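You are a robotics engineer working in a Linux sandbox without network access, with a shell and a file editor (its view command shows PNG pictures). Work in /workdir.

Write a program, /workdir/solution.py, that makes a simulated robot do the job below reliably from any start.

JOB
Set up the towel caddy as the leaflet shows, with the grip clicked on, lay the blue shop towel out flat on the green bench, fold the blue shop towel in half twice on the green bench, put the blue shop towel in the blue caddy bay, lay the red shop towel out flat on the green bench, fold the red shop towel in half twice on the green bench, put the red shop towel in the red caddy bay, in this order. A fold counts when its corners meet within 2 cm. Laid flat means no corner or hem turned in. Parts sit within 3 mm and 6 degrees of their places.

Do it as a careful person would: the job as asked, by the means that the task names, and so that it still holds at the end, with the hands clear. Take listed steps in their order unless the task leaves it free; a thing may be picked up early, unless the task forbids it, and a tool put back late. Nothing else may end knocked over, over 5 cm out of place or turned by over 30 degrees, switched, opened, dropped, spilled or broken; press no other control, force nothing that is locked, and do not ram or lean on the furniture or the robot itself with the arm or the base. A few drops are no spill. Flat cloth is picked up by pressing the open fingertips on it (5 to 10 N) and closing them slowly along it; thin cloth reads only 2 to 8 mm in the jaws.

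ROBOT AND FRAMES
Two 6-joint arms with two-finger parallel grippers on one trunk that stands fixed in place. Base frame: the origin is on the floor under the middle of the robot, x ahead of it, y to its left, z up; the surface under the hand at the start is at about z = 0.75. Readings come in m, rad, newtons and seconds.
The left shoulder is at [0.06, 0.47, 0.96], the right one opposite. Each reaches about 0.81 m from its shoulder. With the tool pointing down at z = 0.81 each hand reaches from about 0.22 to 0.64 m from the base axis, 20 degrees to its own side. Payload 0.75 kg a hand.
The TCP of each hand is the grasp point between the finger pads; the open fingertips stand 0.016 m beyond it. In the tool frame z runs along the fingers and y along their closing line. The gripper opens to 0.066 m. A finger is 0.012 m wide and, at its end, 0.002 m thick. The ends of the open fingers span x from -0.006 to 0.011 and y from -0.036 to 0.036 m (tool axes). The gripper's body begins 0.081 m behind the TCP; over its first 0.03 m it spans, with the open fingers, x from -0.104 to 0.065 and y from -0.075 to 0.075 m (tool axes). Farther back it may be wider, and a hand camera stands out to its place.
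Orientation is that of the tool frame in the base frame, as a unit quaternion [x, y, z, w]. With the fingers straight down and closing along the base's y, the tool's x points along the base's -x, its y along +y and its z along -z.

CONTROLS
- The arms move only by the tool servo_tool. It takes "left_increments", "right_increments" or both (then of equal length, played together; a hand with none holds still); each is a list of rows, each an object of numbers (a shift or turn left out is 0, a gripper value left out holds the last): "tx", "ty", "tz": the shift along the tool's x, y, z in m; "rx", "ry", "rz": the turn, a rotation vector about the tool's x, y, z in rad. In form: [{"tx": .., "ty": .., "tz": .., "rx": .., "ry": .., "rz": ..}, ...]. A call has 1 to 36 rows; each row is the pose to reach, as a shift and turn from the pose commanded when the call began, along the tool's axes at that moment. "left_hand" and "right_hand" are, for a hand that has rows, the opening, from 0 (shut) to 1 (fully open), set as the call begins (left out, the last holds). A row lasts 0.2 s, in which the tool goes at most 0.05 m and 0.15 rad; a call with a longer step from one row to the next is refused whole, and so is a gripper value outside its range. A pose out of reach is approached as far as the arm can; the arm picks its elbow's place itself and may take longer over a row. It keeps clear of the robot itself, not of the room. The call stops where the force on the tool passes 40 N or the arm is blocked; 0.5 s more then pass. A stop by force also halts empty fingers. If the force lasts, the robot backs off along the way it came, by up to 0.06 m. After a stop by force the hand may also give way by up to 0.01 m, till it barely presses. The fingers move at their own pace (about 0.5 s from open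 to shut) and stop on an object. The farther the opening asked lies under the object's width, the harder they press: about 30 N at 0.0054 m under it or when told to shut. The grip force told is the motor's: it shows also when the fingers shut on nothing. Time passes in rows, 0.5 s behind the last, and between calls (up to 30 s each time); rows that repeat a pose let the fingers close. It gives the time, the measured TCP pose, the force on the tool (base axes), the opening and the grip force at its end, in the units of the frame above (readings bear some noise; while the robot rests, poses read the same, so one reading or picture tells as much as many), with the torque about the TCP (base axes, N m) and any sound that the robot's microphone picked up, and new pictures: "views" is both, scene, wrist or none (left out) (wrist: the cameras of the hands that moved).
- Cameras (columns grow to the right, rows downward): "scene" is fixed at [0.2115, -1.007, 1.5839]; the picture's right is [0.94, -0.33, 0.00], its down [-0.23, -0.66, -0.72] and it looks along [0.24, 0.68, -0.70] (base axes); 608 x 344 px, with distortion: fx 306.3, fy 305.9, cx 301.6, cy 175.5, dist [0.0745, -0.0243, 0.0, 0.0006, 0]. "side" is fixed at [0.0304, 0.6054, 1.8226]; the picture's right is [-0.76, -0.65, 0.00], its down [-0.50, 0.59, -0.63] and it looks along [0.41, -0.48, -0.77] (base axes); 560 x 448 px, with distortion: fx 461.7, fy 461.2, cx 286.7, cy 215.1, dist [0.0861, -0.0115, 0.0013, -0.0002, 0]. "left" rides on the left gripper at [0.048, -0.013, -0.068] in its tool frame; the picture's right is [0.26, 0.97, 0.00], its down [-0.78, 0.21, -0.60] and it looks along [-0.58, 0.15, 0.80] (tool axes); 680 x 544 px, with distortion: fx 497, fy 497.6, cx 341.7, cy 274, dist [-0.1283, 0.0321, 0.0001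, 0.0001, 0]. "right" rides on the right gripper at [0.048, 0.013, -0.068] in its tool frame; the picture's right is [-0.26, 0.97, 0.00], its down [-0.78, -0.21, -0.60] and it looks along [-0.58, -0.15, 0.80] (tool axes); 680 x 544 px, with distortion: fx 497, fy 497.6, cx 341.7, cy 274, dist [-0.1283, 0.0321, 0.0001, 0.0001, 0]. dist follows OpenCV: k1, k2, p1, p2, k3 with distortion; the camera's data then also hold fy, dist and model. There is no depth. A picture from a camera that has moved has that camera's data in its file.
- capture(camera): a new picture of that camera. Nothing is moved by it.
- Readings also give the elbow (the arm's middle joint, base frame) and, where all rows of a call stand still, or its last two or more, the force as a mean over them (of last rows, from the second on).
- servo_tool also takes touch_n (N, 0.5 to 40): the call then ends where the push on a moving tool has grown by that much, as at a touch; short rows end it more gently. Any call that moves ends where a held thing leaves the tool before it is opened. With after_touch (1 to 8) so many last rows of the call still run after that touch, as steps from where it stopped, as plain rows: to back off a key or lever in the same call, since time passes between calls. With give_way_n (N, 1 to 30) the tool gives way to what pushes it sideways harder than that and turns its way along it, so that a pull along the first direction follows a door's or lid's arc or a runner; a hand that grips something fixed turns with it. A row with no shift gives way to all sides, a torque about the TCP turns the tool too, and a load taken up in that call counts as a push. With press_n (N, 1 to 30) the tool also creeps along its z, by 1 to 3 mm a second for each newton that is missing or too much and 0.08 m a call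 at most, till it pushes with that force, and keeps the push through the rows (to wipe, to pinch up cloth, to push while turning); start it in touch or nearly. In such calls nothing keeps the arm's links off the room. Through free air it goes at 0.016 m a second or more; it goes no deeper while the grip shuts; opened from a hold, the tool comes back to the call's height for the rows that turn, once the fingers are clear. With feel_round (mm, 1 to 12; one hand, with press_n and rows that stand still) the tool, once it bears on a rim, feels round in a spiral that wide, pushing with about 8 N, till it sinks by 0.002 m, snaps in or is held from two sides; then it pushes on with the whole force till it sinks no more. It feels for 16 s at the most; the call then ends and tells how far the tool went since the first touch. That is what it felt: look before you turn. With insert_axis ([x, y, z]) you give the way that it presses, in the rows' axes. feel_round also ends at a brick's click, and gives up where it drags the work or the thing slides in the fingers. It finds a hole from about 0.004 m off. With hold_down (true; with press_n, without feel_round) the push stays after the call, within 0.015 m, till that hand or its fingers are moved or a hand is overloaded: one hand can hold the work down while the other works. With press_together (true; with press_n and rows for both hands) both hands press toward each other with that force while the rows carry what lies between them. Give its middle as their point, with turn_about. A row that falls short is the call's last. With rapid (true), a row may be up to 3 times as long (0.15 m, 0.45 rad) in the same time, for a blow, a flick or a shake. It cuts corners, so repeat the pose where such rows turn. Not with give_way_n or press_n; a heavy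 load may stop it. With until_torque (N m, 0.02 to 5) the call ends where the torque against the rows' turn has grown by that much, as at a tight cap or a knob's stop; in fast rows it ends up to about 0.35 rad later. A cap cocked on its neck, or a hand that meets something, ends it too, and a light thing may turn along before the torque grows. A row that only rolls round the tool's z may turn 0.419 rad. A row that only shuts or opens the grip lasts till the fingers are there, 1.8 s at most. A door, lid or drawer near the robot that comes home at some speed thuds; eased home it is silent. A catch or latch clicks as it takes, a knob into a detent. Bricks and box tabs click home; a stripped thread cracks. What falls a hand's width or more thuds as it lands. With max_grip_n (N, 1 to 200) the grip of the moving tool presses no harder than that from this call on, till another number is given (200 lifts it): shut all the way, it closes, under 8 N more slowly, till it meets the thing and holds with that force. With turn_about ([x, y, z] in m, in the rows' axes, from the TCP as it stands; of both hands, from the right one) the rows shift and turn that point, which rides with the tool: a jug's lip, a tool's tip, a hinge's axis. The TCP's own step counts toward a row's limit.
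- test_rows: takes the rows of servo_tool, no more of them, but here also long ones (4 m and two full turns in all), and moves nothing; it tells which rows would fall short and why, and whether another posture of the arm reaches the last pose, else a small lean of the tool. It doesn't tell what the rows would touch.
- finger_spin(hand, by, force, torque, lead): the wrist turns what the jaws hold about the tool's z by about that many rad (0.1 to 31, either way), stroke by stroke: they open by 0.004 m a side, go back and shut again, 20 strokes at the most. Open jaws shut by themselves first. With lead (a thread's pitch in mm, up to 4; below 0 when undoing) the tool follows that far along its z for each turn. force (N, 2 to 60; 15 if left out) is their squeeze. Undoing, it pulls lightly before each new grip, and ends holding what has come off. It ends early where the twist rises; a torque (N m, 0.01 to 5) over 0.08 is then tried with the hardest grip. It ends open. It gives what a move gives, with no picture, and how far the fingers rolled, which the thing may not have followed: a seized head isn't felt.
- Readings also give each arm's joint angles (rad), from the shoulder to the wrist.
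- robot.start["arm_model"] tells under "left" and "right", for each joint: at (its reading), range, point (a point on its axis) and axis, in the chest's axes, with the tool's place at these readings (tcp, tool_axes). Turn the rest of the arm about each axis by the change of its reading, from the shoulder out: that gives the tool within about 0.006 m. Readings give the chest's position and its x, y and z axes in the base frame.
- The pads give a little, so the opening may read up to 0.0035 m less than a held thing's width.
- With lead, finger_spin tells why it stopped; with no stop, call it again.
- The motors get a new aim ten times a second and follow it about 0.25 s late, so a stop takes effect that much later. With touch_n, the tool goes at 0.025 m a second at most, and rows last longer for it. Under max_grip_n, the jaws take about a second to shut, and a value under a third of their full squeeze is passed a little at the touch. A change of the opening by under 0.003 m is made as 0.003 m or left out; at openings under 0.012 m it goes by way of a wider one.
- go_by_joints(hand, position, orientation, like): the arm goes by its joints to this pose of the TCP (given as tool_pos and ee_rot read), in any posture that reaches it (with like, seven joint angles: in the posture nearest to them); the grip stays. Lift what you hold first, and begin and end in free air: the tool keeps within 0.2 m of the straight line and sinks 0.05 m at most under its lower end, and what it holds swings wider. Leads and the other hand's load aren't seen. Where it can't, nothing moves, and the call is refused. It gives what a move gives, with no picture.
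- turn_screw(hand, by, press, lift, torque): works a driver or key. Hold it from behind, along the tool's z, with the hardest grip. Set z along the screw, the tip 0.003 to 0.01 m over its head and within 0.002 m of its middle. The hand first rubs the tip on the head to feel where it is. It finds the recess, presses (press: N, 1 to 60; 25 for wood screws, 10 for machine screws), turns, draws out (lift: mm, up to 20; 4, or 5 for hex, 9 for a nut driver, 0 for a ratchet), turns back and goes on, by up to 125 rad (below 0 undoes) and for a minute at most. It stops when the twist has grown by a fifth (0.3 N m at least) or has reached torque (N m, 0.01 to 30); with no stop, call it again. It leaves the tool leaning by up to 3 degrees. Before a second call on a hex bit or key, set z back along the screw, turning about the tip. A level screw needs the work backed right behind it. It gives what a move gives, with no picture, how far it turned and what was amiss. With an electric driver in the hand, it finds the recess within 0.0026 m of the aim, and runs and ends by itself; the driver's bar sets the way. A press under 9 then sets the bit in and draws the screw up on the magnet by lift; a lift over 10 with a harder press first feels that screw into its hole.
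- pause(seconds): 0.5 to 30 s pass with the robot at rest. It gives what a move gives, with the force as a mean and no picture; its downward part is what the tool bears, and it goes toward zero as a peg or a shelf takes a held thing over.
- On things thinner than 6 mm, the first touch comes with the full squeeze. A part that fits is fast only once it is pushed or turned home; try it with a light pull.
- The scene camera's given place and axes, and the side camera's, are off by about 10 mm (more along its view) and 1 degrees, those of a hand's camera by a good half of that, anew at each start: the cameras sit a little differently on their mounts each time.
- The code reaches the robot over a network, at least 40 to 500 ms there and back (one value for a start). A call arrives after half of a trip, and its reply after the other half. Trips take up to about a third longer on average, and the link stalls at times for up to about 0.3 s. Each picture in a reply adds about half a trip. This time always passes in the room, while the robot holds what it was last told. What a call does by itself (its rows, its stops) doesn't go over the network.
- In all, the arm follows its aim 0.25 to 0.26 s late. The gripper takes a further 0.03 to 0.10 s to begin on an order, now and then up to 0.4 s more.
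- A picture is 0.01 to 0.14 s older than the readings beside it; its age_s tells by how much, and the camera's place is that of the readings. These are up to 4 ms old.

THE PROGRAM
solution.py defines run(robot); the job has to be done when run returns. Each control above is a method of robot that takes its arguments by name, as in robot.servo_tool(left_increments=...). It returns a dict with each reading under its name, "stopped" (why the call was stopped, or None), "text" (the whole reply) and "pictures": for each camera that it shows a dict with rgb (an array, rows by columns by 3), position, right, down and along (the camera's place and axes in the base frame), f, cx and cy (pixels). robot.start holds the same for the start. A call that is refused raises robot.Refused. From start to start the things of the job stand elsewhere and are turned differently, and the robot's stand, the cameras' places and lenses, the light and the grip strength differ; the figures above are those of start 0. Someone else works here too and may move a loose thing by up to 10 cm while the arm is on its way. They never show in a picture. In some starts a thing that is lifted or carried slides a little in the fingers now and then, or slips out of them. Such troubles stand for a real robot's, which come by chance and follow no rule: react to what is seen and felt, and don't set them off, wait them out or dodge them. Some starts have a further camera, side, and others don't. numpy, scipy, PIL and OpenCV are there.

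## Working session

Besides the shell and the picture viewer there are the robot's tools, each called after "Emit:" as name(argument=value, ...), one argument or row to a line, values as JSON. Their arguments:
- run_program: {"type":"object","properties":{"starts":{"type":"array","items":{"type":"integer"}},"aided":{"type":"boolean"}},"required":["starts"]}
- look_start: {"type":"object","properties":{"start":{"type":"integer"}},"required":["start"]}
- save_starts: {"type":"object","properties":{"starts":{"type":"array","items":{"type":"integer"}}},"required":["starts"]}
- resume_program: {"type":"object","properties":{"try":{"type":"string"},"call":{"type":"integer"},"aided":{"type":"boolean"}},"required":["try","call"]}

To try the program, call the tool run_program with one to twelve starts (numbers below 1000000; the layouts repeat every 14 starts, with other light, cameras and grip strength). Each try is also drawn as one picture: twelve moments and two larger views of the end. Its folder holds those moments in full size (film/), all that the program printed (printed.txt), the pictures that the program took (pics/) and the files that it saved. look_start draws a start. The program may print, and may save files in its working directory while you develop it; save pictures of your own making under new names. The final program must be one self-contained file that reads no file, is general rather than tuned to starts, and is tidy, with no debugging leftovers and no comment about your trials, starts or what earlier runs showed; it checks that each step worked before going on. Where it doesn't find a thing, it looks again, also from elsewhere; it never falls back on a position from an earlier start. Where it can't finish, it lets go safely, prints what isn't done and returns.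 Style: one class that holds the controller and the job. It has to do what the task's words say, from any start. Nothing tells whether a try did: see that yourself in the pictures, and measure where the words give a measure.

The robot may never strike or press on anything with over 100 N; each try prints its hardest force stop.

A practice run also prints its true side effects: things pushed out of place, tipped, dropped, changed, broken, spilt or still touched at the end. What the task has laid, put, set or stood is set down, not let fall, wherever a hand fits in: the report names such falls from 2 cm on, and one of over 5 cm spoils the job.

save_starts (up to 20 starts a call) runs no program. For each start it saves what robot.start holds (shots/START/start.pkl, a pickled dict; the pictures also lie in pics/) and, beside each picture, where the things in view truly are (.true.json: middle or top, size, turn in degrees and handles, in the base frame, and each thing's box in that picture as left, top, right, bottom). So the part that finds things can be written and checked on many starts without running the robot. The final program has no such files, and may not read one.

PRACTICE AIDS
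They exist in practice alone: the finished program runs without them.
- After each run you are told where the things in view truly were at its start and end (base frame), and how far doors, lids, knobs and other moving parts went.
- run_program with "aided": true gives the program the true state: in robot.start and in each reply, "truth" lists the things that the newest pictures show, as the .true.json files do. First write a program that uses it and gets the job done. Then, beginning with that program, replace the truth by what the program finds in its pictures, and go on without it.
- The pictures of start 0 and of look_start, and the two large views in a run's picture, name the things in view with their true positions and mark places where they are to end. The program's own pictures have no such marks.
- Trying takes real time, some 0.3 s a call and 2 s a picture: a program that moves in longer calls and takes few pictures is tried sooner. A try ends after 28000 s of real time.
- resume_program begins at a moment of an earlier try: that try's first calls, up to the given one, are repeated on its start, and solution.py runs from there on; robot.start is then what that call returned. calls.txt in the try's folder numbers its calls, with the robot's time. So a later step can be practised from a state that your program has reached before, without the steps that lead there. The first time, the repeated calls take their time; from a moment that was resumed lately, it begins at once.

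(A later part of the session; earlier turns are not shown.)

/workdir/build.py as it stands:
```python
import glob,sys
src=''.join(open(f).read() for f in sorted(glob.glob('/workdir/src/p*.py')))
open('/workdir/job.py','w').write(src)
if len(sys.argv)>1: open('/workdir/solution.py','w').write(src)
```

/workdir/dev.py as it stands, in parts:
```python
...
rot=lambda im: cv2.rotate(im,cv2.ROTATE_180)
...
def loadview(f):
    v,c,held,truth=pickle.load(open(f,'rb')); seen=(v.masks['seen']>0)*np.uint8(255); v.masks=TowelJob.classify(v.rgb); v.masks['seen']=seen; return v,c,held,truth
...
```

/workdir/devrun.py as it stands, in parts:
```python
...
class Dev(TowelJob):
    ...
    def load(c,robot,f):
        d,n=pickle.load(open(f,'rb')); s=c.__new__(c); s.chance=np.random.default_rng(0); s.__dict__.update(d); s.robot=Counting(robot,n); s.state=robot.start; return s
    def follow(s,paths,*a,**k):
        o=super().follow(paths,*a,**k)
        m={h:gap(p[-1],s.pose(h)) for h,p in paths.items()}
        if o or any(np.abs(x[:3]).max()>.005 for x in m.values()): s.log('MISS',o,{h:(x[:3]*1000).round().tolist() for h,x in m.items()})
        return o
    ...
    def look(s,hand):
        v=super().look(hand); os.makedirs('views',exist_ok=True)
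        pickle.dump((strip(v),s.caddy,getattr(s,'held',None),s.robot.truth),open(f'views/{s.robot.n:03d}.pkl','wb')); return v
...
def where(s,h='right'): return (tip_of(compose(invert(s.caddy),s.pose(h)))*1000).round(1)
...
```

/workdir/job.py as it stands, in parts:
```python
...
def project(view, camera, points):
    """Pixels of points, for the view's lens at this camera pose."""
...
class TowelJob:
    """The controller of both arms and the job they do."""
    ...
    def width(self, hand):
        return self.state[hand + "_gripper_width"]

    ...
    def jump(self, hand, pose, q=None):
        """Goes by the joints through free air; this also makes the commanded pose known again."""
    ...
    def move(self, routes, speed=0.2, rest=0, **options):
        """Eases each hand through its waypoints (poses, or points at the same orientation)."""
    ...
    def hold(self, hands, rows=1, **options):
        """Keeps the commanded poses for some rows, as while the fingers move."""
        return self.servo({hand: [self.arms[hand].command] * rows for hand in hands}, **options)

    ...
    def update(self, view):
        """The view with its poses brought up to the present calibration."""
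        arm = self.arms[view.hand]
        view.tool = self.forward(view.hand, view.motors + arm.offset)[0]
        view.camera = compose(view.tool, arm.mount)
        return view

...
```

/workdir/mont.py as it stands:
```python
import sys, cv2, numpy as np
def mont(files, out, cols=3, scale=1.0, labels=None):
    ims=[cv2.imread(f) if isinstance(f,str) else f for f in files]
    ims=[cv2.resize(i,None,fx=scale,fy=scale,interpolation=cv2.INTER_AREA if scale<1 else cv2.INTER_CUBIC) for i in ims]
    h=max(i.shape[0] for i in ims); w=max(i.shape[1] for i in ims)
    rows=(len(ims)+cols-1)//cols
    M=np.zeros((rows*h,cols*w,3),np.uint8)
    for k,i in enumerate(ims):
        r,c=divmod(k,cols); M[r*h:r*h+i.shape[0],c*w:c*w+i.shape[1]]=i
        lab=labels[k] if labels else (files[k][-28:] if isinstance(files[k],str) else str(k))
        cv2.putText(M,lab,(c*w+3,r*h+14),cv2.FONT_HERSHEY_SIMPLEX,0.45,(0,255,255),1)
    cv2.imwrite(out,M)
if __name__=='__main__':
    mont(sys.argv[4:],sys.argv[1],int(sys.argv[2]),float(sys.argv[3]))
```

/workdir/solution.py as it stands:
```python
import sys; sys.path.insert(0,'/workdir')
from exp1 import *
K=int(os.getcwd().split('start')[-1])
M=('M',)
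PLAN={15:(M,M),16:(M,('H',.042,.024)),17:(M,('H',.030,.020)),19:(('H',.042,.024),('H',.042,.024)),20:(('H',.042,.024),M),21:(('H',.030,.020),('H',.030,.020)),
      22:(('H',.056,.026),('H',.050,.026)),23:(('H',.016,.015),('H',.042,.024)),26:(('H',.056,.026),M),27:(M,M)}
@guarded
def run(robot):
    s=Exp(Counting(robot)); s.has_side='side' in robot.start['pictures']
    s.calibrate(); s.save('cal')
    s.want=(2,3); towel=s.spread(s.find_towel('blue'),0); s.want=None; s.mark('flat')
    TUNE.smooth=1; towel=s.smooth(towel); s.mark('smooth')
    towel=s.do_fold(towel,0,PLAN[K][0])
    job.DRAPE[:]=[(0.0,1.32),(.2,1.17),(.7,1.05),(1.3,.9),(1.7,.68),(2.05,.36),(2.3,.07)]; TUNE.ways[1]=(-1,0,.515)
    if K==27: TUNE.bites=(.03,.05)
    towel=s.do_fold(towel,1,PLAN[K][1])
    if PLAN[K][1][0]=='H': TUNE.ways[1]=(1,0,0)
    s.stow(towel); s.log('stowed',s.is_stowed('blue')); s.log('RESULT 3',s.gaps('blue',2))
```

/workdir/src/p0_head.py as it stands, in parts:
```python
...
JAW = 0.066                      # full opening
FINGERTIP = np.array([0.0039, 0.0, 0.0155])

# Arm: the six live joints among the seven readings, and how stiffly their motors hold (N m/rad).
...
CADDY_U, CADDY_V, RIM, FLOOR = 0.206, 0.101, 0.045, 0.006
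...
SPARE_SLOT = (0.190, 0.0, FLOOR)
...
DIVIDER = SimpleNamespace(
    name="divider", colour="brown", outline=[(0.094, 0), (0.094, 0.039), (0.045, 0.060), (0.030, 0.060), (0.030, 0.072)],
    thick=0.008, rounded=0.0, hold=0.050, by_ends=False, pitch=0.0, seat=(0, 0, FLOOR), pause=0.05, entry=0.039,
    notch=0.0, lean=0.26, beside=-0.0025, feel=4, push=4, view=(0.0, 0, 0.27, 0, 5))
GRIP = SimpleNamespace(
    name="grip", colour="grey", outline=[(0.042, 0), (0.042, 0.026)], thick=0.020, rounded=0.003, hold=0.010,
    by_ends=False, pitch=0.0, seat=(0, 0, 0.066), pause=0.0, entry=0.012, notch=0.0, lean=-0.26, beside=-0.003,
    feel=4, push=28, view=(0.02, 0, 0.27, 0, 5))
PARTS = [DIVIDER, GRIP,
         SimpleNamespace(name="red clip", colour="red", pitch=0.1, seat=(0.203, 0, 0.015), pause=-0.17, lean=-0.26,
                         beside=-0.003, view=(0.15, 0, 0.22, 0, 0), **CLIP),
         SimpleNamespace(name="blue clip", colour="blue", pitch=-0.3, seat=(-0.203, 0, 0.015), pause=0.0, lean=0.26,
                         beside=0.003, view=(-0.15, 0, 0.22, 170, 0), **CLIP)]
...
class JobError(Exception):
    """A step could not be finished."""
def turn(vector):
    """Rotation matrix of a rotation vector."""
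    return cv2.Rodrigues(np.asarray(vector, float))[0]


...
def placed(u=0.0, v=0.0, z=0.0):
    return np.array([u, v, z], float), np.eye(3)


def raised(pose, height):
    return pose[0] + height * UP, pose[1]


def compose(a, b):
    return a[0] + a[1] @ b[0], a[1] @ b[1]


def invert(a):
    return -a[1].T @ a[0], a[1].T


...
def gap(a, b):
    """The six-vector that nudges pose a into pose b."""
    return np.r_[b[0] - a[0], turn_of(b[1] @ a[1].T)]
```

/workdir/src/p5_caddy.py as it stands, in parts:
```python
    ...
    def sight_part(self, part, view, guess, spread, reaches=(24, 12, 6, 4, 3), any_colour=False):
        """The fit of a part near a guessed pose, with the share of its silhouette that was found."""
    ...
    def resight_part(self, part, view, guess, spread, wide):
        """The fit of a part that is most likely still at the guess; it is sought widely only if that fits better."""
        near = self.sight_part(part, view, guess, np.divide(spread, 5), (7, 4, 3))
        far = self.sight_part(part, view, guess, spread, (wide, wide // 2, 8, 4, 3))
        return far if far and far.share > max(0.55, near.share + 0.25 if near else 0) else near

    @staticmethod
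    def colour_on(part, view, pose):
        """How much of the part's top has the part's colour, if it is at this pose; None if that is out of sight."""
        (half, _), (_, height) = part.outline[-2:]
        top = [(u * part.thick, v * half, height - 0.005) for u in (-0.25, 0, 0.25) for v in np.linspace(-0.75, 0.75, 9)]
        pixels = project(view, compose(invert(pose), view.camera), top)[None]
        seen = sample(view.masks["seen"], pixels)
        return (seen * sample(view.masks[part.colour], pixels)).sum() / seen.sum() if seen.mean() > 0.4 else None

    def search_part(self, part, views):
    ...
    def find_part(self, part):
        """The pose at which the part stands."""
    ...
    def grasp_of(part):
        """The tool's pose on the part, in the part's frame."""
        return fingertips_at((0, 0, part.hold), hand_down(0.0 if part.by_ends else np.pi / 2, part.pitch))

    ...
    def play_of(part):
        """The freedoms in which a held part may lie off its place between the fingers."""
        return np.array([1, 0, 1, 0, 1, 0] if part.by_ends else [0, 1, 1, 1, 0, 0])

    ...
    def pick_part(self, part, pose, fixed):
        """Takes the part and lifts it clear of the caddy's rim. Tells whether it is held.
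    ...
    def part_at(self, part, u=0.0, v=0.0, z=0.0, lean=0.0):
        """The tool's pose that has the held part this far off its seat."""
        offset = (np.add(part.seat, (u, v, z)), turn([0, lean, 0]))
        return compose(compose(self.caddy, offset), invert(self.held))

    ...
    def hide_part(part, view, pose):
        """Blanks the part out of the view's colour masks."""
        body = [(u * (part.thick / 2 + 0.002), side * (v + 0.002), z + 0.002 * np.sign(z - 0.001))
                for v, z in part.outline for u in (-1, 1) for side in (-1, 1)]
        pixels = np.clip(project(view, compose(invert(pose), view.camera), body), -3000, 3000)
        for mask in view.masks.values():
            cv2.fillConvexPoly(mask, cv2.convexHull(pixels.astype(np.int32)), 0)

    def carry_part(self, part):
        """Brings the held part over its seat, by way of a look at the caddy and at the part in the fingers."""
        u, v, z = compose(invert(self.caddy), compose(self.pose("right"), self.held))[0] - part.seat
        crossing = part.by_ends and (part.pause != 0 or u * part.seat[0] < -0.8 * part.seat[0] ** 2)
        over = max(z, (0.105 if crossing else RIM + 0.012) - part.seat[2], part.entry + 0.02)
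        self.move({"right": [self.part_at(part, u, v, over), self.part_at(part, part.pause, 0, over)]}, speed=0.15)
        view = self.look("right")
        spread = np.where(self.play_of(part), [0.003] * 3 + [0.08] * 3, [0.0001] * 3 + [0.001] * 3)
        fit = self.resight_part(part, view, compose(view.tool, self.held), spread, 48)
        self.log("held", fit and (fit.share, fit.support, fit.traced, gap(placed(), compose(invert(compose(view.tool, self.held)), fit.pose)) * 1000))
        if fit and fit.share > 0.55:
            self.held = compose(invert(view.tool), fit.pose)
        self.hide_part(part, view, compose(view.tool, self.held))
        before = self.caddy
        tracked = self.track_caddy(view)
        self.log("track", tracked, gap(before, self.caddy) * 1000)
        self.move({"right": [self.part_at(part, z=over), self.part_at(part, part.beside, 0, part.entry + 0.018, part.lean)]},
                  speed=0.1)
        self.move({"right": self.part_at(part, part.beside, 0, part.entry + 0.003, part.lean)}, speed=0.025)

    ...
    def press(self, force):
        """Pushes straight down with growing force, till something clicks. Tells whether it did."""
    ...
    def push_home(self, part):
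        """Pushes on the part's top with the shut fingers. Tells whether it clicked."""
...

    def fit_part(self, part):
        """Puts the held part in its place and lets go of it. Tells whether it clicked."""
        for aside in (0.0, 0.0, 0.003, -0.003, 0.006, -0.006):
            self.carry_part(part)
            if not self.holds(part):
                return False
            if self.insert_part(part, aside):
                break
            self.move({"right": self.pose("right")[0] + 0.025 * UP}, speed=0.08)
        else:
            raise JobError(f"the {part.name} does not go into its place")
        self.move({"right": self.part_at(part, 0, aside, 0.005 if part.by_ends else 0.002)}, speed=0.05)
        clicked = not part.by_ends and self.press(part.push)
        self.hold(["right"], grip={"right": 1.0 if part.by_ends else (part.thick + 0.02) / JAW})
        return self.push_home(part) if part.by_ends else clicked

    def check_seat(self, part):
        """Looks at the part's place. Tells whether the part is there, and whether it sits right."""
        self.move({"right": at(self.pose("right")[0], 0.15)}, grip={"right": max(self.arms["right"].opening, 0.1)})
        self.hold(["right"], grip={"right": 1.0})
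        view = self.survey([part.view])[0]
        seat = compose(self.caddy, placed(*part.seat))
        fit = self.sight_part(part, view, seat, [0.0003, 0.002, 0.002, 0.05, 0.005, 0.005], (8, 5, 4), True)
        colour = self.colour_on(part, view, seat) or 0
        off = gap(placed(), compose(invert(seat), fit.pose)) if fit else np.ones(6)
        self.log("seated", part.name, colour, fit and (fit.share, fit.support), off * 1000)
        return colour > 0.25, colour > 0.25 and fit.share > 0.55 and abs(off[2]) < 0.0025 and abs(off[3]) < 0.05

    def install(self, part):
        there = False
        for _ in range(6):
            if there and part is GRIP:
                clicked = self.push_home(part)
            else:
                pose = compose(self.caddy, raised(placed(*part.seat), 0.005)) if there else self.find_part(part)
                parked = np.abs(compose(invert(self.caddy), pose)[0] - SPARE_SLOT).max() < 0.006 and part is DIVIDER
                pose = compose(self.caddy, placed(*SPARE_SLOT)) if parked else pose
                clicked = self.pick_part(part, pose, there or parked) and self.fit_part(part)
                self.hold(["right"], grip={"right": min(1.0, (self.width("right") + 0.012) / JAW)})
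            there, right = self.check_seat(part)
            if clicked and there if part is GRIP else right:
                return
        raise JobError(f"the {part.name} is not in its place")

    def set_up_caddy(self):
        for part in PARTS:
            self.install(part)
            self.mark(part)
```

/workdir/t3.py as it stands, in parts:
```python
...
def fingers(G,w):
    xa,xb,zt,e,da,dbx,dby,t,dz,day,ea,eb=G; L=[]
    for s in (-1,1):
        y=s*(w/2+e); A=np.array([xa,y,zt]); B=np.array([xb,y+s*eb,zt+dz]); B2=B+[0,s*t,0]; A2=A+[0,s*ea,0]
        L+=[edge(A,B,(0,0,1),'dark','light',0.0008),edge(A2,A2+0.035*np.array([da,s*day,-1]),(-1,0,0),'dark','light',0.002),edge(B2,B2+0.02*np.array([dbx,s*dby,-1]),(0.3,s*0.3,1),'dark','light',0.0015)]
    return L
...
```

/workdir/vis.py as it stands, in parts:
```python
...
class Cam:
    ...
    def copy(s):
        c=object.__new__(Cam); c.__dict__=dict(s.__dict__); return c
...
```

View /workdir/v/a.png

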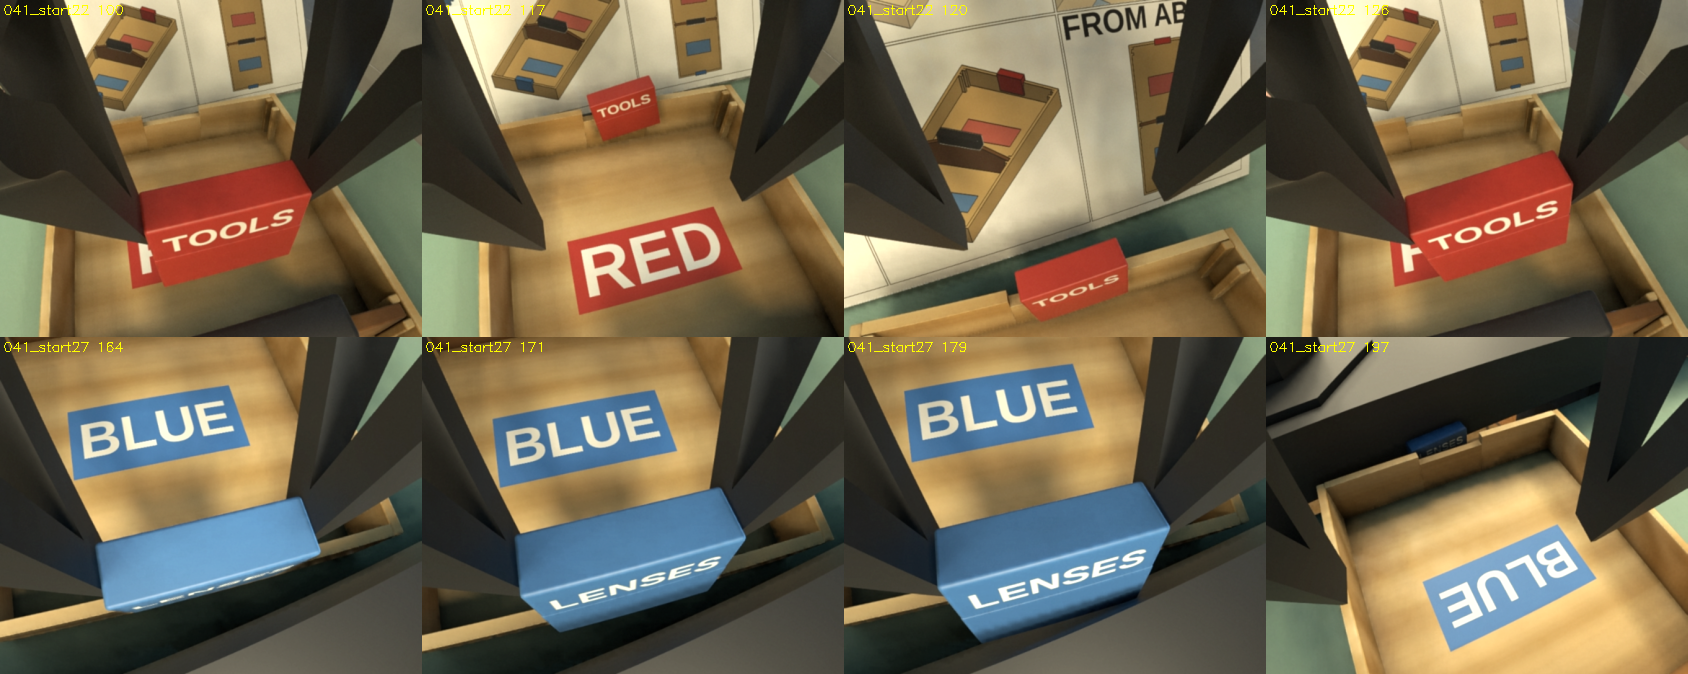

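```bash
cd /workdir && python3 - <<'E'
import re
f='src/p5_caddy.py'; s=open(f).read()
old=s[s.index("    def carry_part(self, part):"):s.index("        self.hide_part(part, view, compose(view.tool, self.held))")]
new='''    def sight_held(self, part, view):
        """Brings the held part's pose in the tool frame up to date: it may have slid or turned between the pads."""
        spread = np.where(self.play_of(part), [0.003] * 3 + [0.08] * 3, [0.0001] * 3 + [0.001] * 3)
        fits = [self.resight_part(part, view, compose(view.tool, self.held), spread, 48)]
        for angle in np.array([-3, -2, -1, 1, 2, 3]) * 0.13:
            swing = compose((PAD, turn([0, angle, 0])), (-PAD, np.eye(3)))
            fits.append(self.sight_part(part, view, compose(compose(view.tool, swing), self.held), spread / 4, (12, 6, 4, 3)))
        fit = max(filter(None, fits), key=lambda fit: fit.share + 0.12 * (fit is fits[0]), default=None)
        self.log("held", [f and round(f.share, 2) for f in fits], fit and gap(placed(), compose(invert(compose(view.tool, self.held)), fit.pose)) * 1000)
        if fit and fit.share > 0.5:
            self.held = compose(invert(view.tool), fit.pose)

    def carry_part(self, part):
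        """Brings the held part over its seat, by way of a look at the caddy and at the part in the fingers."""
        u, v, z = compose(invert(self.caddy), compose(self.pose("right"), self.held))[0] - part.seat
        crossing = part.by_ends and (part.pause != 0 or u * part.seat[0] < -0.8 * part.seat[0] ** 2)
        over = max(z, (0.105 if crossing else RIM + 0.012) - part.seat[2], part.entry + 0.02)
        self.move({"right": [self.part_at(part, u, v, over), self.part_at(part, part.pause, 0, over)]}, speed=0.15)
        view = self.look("right")
        self.sight_held(part, view)
'''
s=s.replace(old,new)
s=s.replace('''        self.move({"right": self.part_at(part, 0, aside, 0.005 if part.by_ends else 0.002)}, speed=0.05)
        clicked = not part.by_ends and self.press(part.push)
        self.hold(["right"], grip={"right": 1.0 if part.by_ends else (part.thick + 0.02) / JAW})
        return self.push_home(part) if part.by_ends else clicked
''','''        self.move({"right": self.part_at(part, 0, aside, 0.005 if part.by_ends else 0.002)}, speed=0.05)
        if part.by_ends:
            return self.settle_clip(part)
        clicked = self.press(part.push)
        self.hold(["right"], grip={"right": (part.thick + 0.02) / JAW})
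        return clicked
''')
s=s.replace('''    def fit_part(self, part):''','''    def settle_clip(self, part):
        """Rocks the clip between the loose fingers till it sinks into its notch, and pushes it home."""
        self.hold(["right"], grip={"right": (2 * part.outline[0][0] + 0.003) / JAW})
        pose, across = self.pose("right"), self.caddy[1][:, 1]
        self.follow({"right": [(pose[0] + 0.001 * sway * across, pose[1])
                               for sway in (2, 4, 4, 1, -2, -4, -4, -1, 2, 2.5, 0, -1, 0)]})
        self.hold(["right"], grip={"right": 1.0})
        return self.push_home(part)

    def fit_part(self, part):''')
old=s[s.index("    def install(self, part):"):s.index("    def set_up_caddy(self):")]
new='''    def install(self, part):
        there = False
        for attempt in range(6):
            if there and part is GRIP:
                clicked = self.push_home(part)
            elif there and part.by_ends and attempt % 3:
                grasp = compose(compose(self.caddy, raised(placed(*part.seat), 0.005)), self.grasp_of(part))
                self.jump("right", raised(grasp, 0.08))
                self.move({"right": [raised(grasp, 0.03), grasp]}, speed=0.08)
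                clicked = self.settle_clip(part)
            else:
                pose = compose(self.caddy, raised(placed(*part.seat), 0.005)) if there else self.find_part(part)
                parked = np.abs(compose(invert(self.caddy), pose)[0] - SPARE_SLOT).max() < 0.006 and part is DIVIDER
                pose = compose(self.caddy, placed(*SPARE_SLOT)) if parked else pose
                clicked = self.pick_part(part, pose, there or parked) and self.fit_part(part)
                self.hold(["right"], grip={"right": min(1.0, (self.width("right") + 0.012) / JAW)})
            there, right = self.check_seat(part)
            if clicked and there if part is GRIP else right:
                return
        raise JobError(f"the {part.name} is not in its place")

'''
s=s.replace(old,new)
s=s.replace("return colour > 0.25, colour > 0.25 and fit.share > 0.55 and abs(off[2]) < 0.0025 and abs(off[3]) < 0.05","return colour > 0.55, colour > 0.55 and bool(fit) and fit.share > 0.55 and abs(off[2]) < 0.0025 and abs(off[3]) < 0.05")
open(f,'w').write(s)
f='src/p0_head.py'; s=open(f).read()
s=s.replace("FINGERTIP = np.array([0.0039, 0.0, 0.0155])","FINGERTIP = np.array([0.0039, 0.0, 0.0155])\nPAD = FINGERTIP - [0, 0, 0.006]  # where a held part pivots")
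open(f,'w').write(s)
E
python3 build.py; grep -h seated runs/041_*/log.txt | awk '{print $4,$5,$6}' | sed 's/\[.*//' | sort | uniq -c | sort -k2 | awk '{printf "%s; ", $0}'; echo
cat > t22.py <<'E'
from dev import *
from devrun import Dev,tidy
class D(Dev):
    def log(s,*a): print(*map(tidy,a))
for run in ('041_start27','041_start22','041_start15','041_start19','041_start17'):
    s=D.__new__(D); s.__dict__.update(pickle.load(open(f'runs/{run}/cal.pkl','rb'))[0])
    L=[l for l in open(f'runs/{run}/log.txt') if ' held ' in l or 'find' in l]
    for l in L:
        if 'find' in l: part=[p for p in PARTS if p.name in l][0]; continue
        n=int(l[1:].split()[0]); v,c,s.held,_=loadview(f'runs/{run}/views/{n:03d}.pkl'); print(run[-2:],n,part.name,end=' '); s.sight_held(part,v)
E
python3 t22.py | cut -c1-170
```

```text
      1 blue clip 0.326;       1 blue clip 0.386;       1 blue clip 0.39;       1 blue clip 0.406;       1 blue clip 0.43;       1 blue clip 0.444;       1 blue clip 0.97;       7 blue clip 1.0;       1 divider 0 ;       1 divider 0.838 ;       1 divider 0.853 ;       1 divider 0.855 ;       1 divider 0.873 ;       1 divider 0.985 ;       1 divider 0.99 ;       1 divider 0.998 ;       4 divider 1.0 ;      10 grip 1.0 ;       1 red clip 0.843;       9 red clip 1.0; 
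27 46 divider held [0.27, None, 0.03, None, 0.25, None, None] [0.00294, -0.301, -0.194, 4.1, -0.0, 0.00376]
27 68 divider held [None, None, None, None, 0.12, None, None] [0.00136, -6.9, 0.96, -56.1, 0.0022, -0.0166]
27 74 divider held [0.08, 0.03, 0.03, 0.09, 0.15, 0.07, 0.03] [0.00392, 0.11, 0.0582, -7.6, -0.00225, -0.00571]
27 80 divider held [0.07, 0.04, 0.02, 0.04, 0.16, 0.03, 0.03] [0.00355, 0.0851, 0.286, 0.692, 0.00783, -0.0133]
27 106 grip held [1.3, 0.24, 0.33, 1.2, 1.1, 0.48, 0.21] [-0.0241, 0.406, 0.103, 2.3, -0.0545, 0.0122]
27 134 red clip held [1.1, 0.58, 0.42, 0.46, 0.42, 0.4, 0.38] [0.156, 0.00627, 0.434, 0.00072, -5.2, -0.0274]
27 164 blue clip held [0.66, 0.89, 0.92, 0.87, 0.35, 0.3, 0.33] [8.3, 0.0, 3.4, -0.00311, -243.2, 0.0299]
27 171 blue clip held [None, 0.41, None, 0.27, 0.74, 0.74, 0.23] [-6.6, -0.00167, 3.4, -0.0127, 222.8, 0.0385]
27 179 blue clip held [0.41, 0.42, 0.13, 0.19, 0.38, 0.28, 0.51] [0.0794, -0.000646, 1.1, -0.00319, 24.3, 0.0157]
22 46 divider held [0.09, 0.05, 0.07, 0.2, 0.11, 0.09, 0.09] [0.00478, -0.00115, 0.0232, 11.9, -0.0143, -0.000891]
22 72 grip held [1.1, 0.14, 0.27, 0.95, 0.98, 0.21, 0.18] [0.00104, 0.0334, -0.0492, -1.1, -0.0155, 0.0441]
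22 100 red clip held [1.0, 0.5, 0.38, 1.0, 0.45, 0.42, 0.39] [0.717, 0.000723, -0.0707, -0.00662, -4.6, 0.00328]
22 126 red clip held [0.28, 0.16, 0.17, 0.15, 0.17, 0.28, 0.16] [-0.795, -0.0, 0.43, -0.00314, -5.1, 0.00409]
22 132 red clip held [0.28, 0.18, 0.15, 0.16, 0.2, 0.31, 0.18] [-0.869, 0.0, 0.265, -0.00467, -3.5, 0.00473]
22 138 red clip held [0.29, 0.18, 0.17, 0.18, 0.21, 0.31, 0.18] [-0.857, -0.0, 0.168, -0.00174, -4.8, 0.00325]
22 144 red clip held [0.29, 0.19, 0.18, 0.18, 0.18, 0.31, 0.16] [-0.673, -0.0, 0.0696, -0.00414, -3.6, 0.00437]
22 150 red clip held [0.34, 0.21, 0.18, 0.2, 0.21, 0.3, 0.18] [-0.686, 0.00193, -0.0793, -0.0104, -9.3, 0.00413]
22 156 red clip held [0.38, 0.22, 0.19, 0.35, 0.33, 0.17, 0.22] [0.322, 0.00246, -0.128, -0.0115, -32.9, 0.00528]
15 46 divider held [0.02, 0.02, 0.05, 0.04, 0.11, 0.1, 0.09] [0.00191, -0.0, -0.266, -1.1, -0.0142, 0.0]
15 72 grip held [1.2, 0.12, 0.16, 0.88, 0.86, 0.27, 0.21] [0.2, -0.467, 0.0552, -3.1, -0.119, 0.5]
15 100 red clip held [0.96, 0.47, 0.44, 0.49, 0.92, 0.38, 0.39] [-1.4, 0.00217, -0.022, 0.00335, 28.3, 0.00361]
15 130 blue clip held [0.81, 1.1, 0.82, 0.61, 0.34, 0.31, 0.35] [11.7, 0.0, 3.3, 0.00401, -339.4, -0.0188]
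19 46 divider held [None, None, 0.03, None, 0.06, None, None] [0.00796, -6.8, 1.2, -146.1, -0.00136, 0.0045]
19 72 grip held [0.98, 0.23, 0.3, 0.84, 0.98, 0.14, 0.11] [-0.000877, -0.293, -0.0962, 4.0, 0.00457, -0.0183]
19 99 red clip held [1.1, 0.6, 0.4, 0.44, 0.41, 0.43, 0.39] [0.0962, 0.00898, 0.0269, -0.00462, -0.706, -0.0227]
19 129 blue clip held [0.75, 0.31, 1.1, 0.78, 0.33, 0.31, 0.3] [8.8, 0.00176, 2.5, -0.00085, -245.5, -0.039]Traceback (most recent call last):
  File "/workdir/t22.py", line 10, in <module>
    n=int(l[1:].split()[0]); v,c,s.held,_=loadview(f'runs/{run}/views/{n:03d}.pkl'); print(run[-2:],n,part.name,end=' '); s.sight_held(part,v)
ValueError: invalid literal for int() with base 10: '44]'
```

```bash
cd /workdir && python3 - <<'E'
f='src/p5_caddy.py'; s=open(f).read()
old=s[s.index("    def sight_held(self, part, view):"):s.index("    def carry_part(self, part):")]
new='''    def sight_held(self, part, view):
        """Brings the held part's pose in the tool frame up to date: it may have slid or turned between the pads."""
        def match(pose):
            inside = self.silhouette(part, view, pose, 0.0) & (view.masks["seen"] > 0)
            return 2 * np.count_nonzero(view.masks[part.colour][inside]) - inside.sum()

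        guess = compose(view.tool, self.held)
        swings = [compose(compose(view.tool, (PAD, turn([0, angle, 0]))), compose((-PAD, np.eye(3)), self.held))
                  for angle in np.arange(-0.6, 0.61, 0.03)]
        best = max(swings, key=match)
        self.log("swing", round(-0.6 + 0.03 * [k for k, p in enumerate(swings) if p is best][0], 2), match(best), match(guess))
        guess = best if part.by_ends and match(best) > 1.15 * match(guess) else guess
        spread = np.where(self.play_of(part), [0.003] * 3 + [0.08] * 3, [0.0001] * 3 + [0.001] * 3)
        fit = self.resight_part(part, view, guess, spread, 48)
        self.log("held", fit and fit.share, fit and gap(placed(), compose(invert(compose(view.tool, self.held)), fit.pose)) * 1000)
        self.held = compose(invert(view.tool), fit.pose if fit and fit.share > 0.55 else guess)

'''
s=s.replace(old,new)
old=s[s.index("    @staticmethod\n    def hide_part"):s.index("    def sight_held")]
new='''    @staticmethod
    def silhouette(part, view, pose, margin):
        """The pixels that the part covers at this pose."""
        body = [(u * (part.thick / 2 + margin), side * (v + margin), z + margin * np.sign(z - 0.001))
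                for v, z in part.outline for u in (-1, 1) for side in (-1, 1)]
        pixels = np.clip(project(view, compose(invert(pose), view.camera), body), -3000, 3000)
        return cv2.fillConvexPoly(np.zeros(view.rgb.shape[:2], np.uint8), cv2.convexHull(pixels.astype(np.int32)), 1) > 0

'''
s=s.replace(old,new)
s=s.replace("        self.hide_part(part, view, compose(view.tool, self.held))\n","""        hidden = self.silhouette(part, view, compose(view.tool, self.held), 0.002)
        for mask in view.masks.values():
            mask[hidden] = 0
""")
open(f,'w').write(s)
E
python3 build.py; sed -i "s/n=int(l\[1:\].split()\[0\])/n=int(l[1:].split()[0].strip(']'))/; s/for run in .*/for run in ['041_start%d'%k for k in (27,15,16,19,20,21,23,26)]:/; s/v,c,s.held,_=loadview/\n        if not part.by_ends: continue\n        v,c,s.held,_=loadview/; s/if ' held ' in l or/if '] held ' in l or/" t22.py; sed -i 's/; $//' t22.py; python3 t22.py | paste - - | cut -c1-170
```

```text
27 134 red clip swing -0.03 43253 42789	held 1.1 [0.156, 0.00627, 0.434, 0.00072, -5.2, -0.0274]
27 164 blue clip swing -0.06 30165 30159	held 0.663 [-0.452, 0.00103, 0.48, -0.00909, 1.5, 0.0256]
27 171 blue clip swing 0.21 37305 27525	held 0.74 [-6.5, -0.0, 3.3, -0.00769, 221.1, 0.0253]
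27 179 blue clip swing 0.45 40332 27976	held 0.539 [-13.4, 0.0161, 4.6, 0.323, 409.4, 0.0717]
15 100 red clip swing 0.03 31309 30784	held 0.957 [-1.4, 0.00217, -0.022, 0.00335, 28.3, 0.00361]
15 130 blue clip swing 0.0 20987 20987	held 0.807 [-0.354, -0.00815, -0.348, 0.0163, 2.1, -0.016]
16 100 red clip swing -0.03 33650 32557	held 1.0 [0.773, 0.00509, -0.217, -0.00771, -0.242, 0.00833]
16 130 blue clip swing -0.03 23592 23306	held 1.0 [0.0616, 0.00472, -0.0492, -0.00633, 3.6, 0.007]
19 99 red clip swing 0.0 33203 33203	held 1.1 [0.0962, 0.00898, 0.0269, -0.00462, -0.706, -0.0227]
19 129 blue clip swing -0.12 23439 23232	held 0.747 [-0.393, 0.00207, -0.158, -0.00367, 5.0, 0.00933]
20 100 red clip swing 0.0 39458 39458	held 1.1 [-0.023, 0.00886, 0.1, -0.0119, -1.9, -0.00581]
20 106 red clip swing 0.0 39456 39456	held 1.1 [-0.0302, 0.00799, -0.125, -0.00949, 0.164, -0.00385]
20 136 blue clip swing -0.03 28099 27896	held 0.58 [-0.041, -0.00204, -0.267, 0.00993, 14.0, -0.0164]
21 99 red clip swing -0.03 33560 33477	held 0.987 [0.29, 0.00931, -0.341, -0.00957, 0.0181, -0.02]
21 129 blue clip swing -0.03 23232 23068	held 1.0 [0.0343, 0.00513, -0.176, -0.00225, -2.6, -0.00996]
23 100 red clip swing 0.0 31803 31803	held 1.2 [-0.16, -0.00809, 0.383, 0.0127, -4.3, -0.00638]
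23 130 blue clip swing -0.42 19813 16641	held 1.2 [13.0, -0.00213, 5.2, -0.146, -312.5, 1.1]
26 100 red clip swing 0.06 29446 28538	held 0.917 [0.251, 0.00848, 0.0806, -0.0232, 2.9, 0.00503]
26 130 blue clip swing -0.03 19660 18921	held 0.973 [0.801, -0.00403, -0.29, 0.0126, -0.921, -0.0189]
```

```bash
cd /workdir && python3 - <<'E'
f='src/p5_caddy.py'; s=open(f).read()
s=s.replace('''            return 2 * np.count_nonzero(view.masks[part.colour][inside]) - inside.sum()
''','''            own, other = (np.count_nonzero(view.masks[kind][inside]) for kind in (part.colour, "not " + part.colour))
            return own - other
''')
open(f,'w').write(s)
E
python3 build.py; python3 t22.py | paste - - | grep blue | cut -c1-170
```

```text
27 164 blue clip swing -0.06 30165 30161	held 0.663 [-0.452, 0.00103, 0.48, -0.00909, 1.5, 0.0256]
27 171 blue clip swing 0.21 37443 27689	held 0.74 [-6.5, -0.0, 3.3, -0.00769, 221.1, 0.0253]
27 179 blue clip swing 0.57 40844 28026	held 0.311 [-16.6, 0.0124, 4.9, 0.431, 535.2, 0.0783]
15 130 blue clip swing 0.0 21012 21012	held 0.807 [-0.354, -0.00815, -0.348, 0.0163, 2.1, -0.016]
16 130 blue clip swing -0.03 23592 23306	held 1.0 [0.0616, 0.00472, -0.0492, -0.00633, 3.6, 0.007]
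19 129 blue clip swing -0.12 23484 23245	held 0.747 [-0.393, 0.00207, -0.158, -0.00367, 5.0, 0.00933]
20 136 blue clip swing 0.03 28679 28635	held 0.58 [-0.041, -0.00204, -0.267, 0.00993, 14.0, -0.0164]
21 129 blue clip swing -0.03 23251 23091	held 1.0 [0.0343, 0.00513, -0.176, -0.00225, -2.6, -0.00996]
23 130 blue clip swing -0.42 19814 16642	held 1.2 [13.0, -0.00213, 5.2, -0.146, -312.5, 1.1]
26 130 blue clip swing -0.03 19842 19619	held 0.973 [0.801, -0.00403, -0.29, 0.0126, -0.921, -0.0189]
```

```bash
cd /workdir && cat > t21.py <<'E'
from dev import *
ims=[]
for run,n in (('041_start23',130),('041_start27',179)):
    v,c,held,_=loadview(f'runs/{run}/views/{n:03d}.pkl'); im=np.clip(v.rgb[:,:,::-1]*1.3,0,255).astype(np.uint8).copy()
    for a,col in ((0,(0,255,0)),(-.42,(0,0,255)),(.45,(0,255,255))):
        P=compose(compose(v.tool,(PAD,turn([0,a,0]))),compose((-PAD,np.eye(3)),held)); m=TowelJob.silhouette(PARTS[3],v,P,0).astype(np.uint8)
        cv2.drawContours(im,cv2.findContours(m,0,2)[0],-1,col,1)
    ims+=[rot(im),rot(cv2.cvtColor(v.masks['blue'],8))]
mont(ims,'v/a.png',4,.6)
E
python3 t21.py
```

```text
(no output)
```

View /workdir/v/a.png

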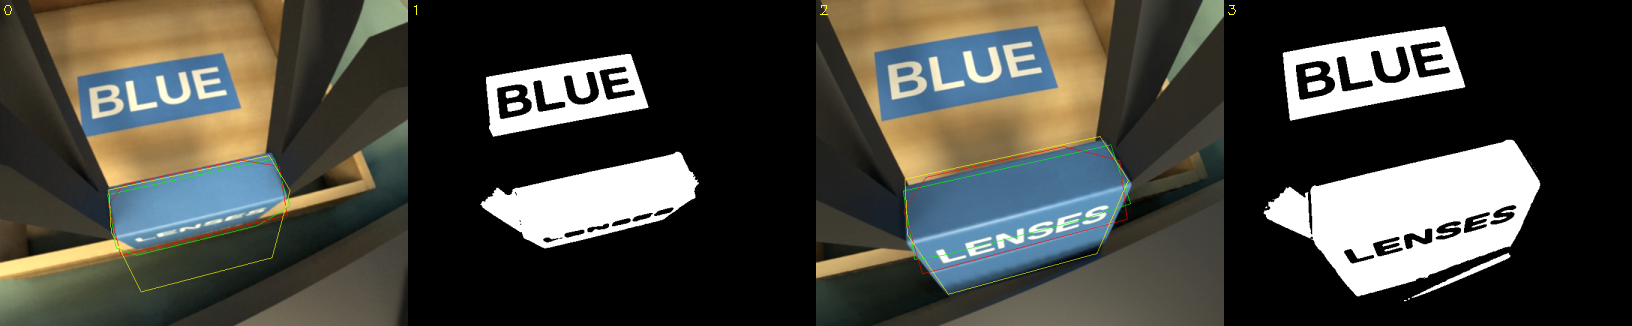

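```bash
cd /workdir && python3 - <<'E'
f='src/p5_caddy.py'; s=open(f).read()
old=s[s.index("    def sight_held(self, part, view):"):s.index("    def carry_part(self, part):")]
new='''    def sight_held(self, part, view, bumped):
        """Brings the held part's pose in the tool frame up to date; a bumped clip may have swung between the pads."""
        def match(pose):
            inside = self.silhouette(part, view, pose, 0.0) & (view.masks["seen"] > 0)
            return 2 * (inside & coloured).sum() - inside.sum()

        guess, coloured = compose(view.tool, self.held), ndimage.binary_fill_holes(view.masks[part.colour])
        if bumped and part.by_ends:
            best = max((compose(compose(view.tool, (PAD, turn([0, angle, 0]))), compose((-PAD, np.eye(3)), self.held))
                        for angle in np.arange(-0.6, 0.61, 0.03)), key=match)
            guess = best if match(best) > 1.1 * match(guess) else guess
        spread = np.where(self.play_of(part), [0.003] * 3 + [0.08] * 3, [0.0001] * 3 + [0.001] * 3)
        fit = self.resight_part(part, view, guess, spread, 48)
        self.log("held", fit and fit.share, fit and gap(placed(), compose(invert(compose(view.tool, self.held)), fit.pose)) * 1000)
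        self.held = compose(invert(view.tool), fit.pose if fit and fit.share > 0.55 else guess)

'''
s=s.replace(old,new)
s=s.replace("def carry_part(self, part):","def carry_part(self, part, bumped):").replace("self.sight_held(part, view)\n","self.sight_held(part, view, bumped)\n")
s=s.replace('''        for aside in (0.0, 0.0, 0.003, -0.003, 0.006, -0.006):
            self.carry_part(part)''','''        for attempt, aside in enumerate((0.0, 0.0, 0.003, -0.003, 0.006, -0.006)):
            self.carry_part(part, attempt > 0)''')
open(f,'w').write(s)
E
python3 build.py; sed -i 's/s.sight_held(part,v)/s.sight_held(part,v,True)/' t22.py; python3 t22.py | grep blue | cut -c1-170
```

```text
27 164 blue clip held 0.663 [-0.452, 0.00103, 0.48, -0.00909, 1.5, 0.0256]
27 171 blue clip held 0.74 [-6.5, -0.0, 3.3, -0.00769, 221.1, 0.0253]
27 179 blue clip held 0.539 [-13.4, 0.0161, 4.6, 0.323, 409.4, 0.0717]
15 130 blue clip held 0.807 [-0.354, -0.00815, -0.348, 0.0163, 2.1, -0.016]
16 130 blue clip held 1.0 [0.0616, 0.00472, -0.0492, -0.00633, 3.6, 0.007]
19 129 blue clip held 0.747 [-0.393, 0.00207, -0.158, -0.00367, 5.0, 0.00933]
20 136 blue clip held 0.58 [-0.041, -0.00204, -0.267, 0.00993, 14.0, -0.0164]
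21 129 blue clip held 1.0 [0.0343, 0.00513, -0.176, -0.00225, -2.6, -0.00996]
23 130 blue clip held 1.2 [13.0, -0.00213, 5.2, -0.146, -312.5, 1.1]
26 130 blue clip held 0.973 [0.801, -0.00403, -0.29, 0.0126, -0.921, -0.0189]
```

```bash
cd /workdir && python3 - <<'E'
f='src/p5_caddy.py'; s=open(f).read()
s=s.replace("        guess, coloured = compose(view.tool, self.held), ndimage.binary_fill_holes(view.masks[part.colour])\n","        guess = compose(view.tool, self.held)\n        coloured = cv2.morphologyEx(view.masks[part.colour], cv2.MORPH_CLOSE, np.ones((15, 15))) > 0\n")
s=s.replace("match(best) > 1.1 * match(guess)","match(best) > 1.15 * match(guess)")
open(f,'w').write(s)
E
python3 build.py; python3 t22.py | grep -E 'blue|23' | cut -c1-170
```

```text
27 164 blue clip held 0.663 [-0.452, 0.00103, 0.48, -0.00909, 1.5, 0.0256]
27 171 blue clip held 0.74 [-6.5, -0.0, 3.3, -0.00769, 221.1, 0.0253]
27 179 blue clip held 0.461 [-14.0, 0.0157, 4.5, 0.341, 435.1, 0.0751]
15 130 blue clip held 0.807 [-0.354, -0.00815, -0.348, 0.0163, 2.1, -0.016]
16 130 blue clip held 1.0 [0.0616, 0.00472, -0.0492, -0.00633, 3.6, 0.007]
19 129 blue clip held 0.747 [-0.393, 0.00207, -0.158, -0.00367, 5.0, 0.00933]
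20 100 red clip held 1.1 [-0.023, 0.00886, 0.1, -0.0119, -1.9, -0.00581]
20 136 blue clip held 0.58 [-0.041, -0.00204, -0.267, 0.00993, 14.0, -0.0164]
21 129 blue clip held 1.0 [0.0343, 0.00513, -0.176, -0.00225, -2.6, -0.00996]
23 100 red clip held 1.2 [-0.16, -0.00809, 0.383, 0.0127, -4.3, -0.00638]
23 130 blue clip held 1.2 [13.0, -0.00213, 5.2, -0.146, -312.5, 1.1]
26 100 red clip held 0.917 [0.251, 0.00848, 0.0806, -0.0232, 2.9, 0.00503]
26 130 blue clip held 0.973 [0.801, -0.00403, -0.29, 0.0126, -0.921, -0.0189]
```

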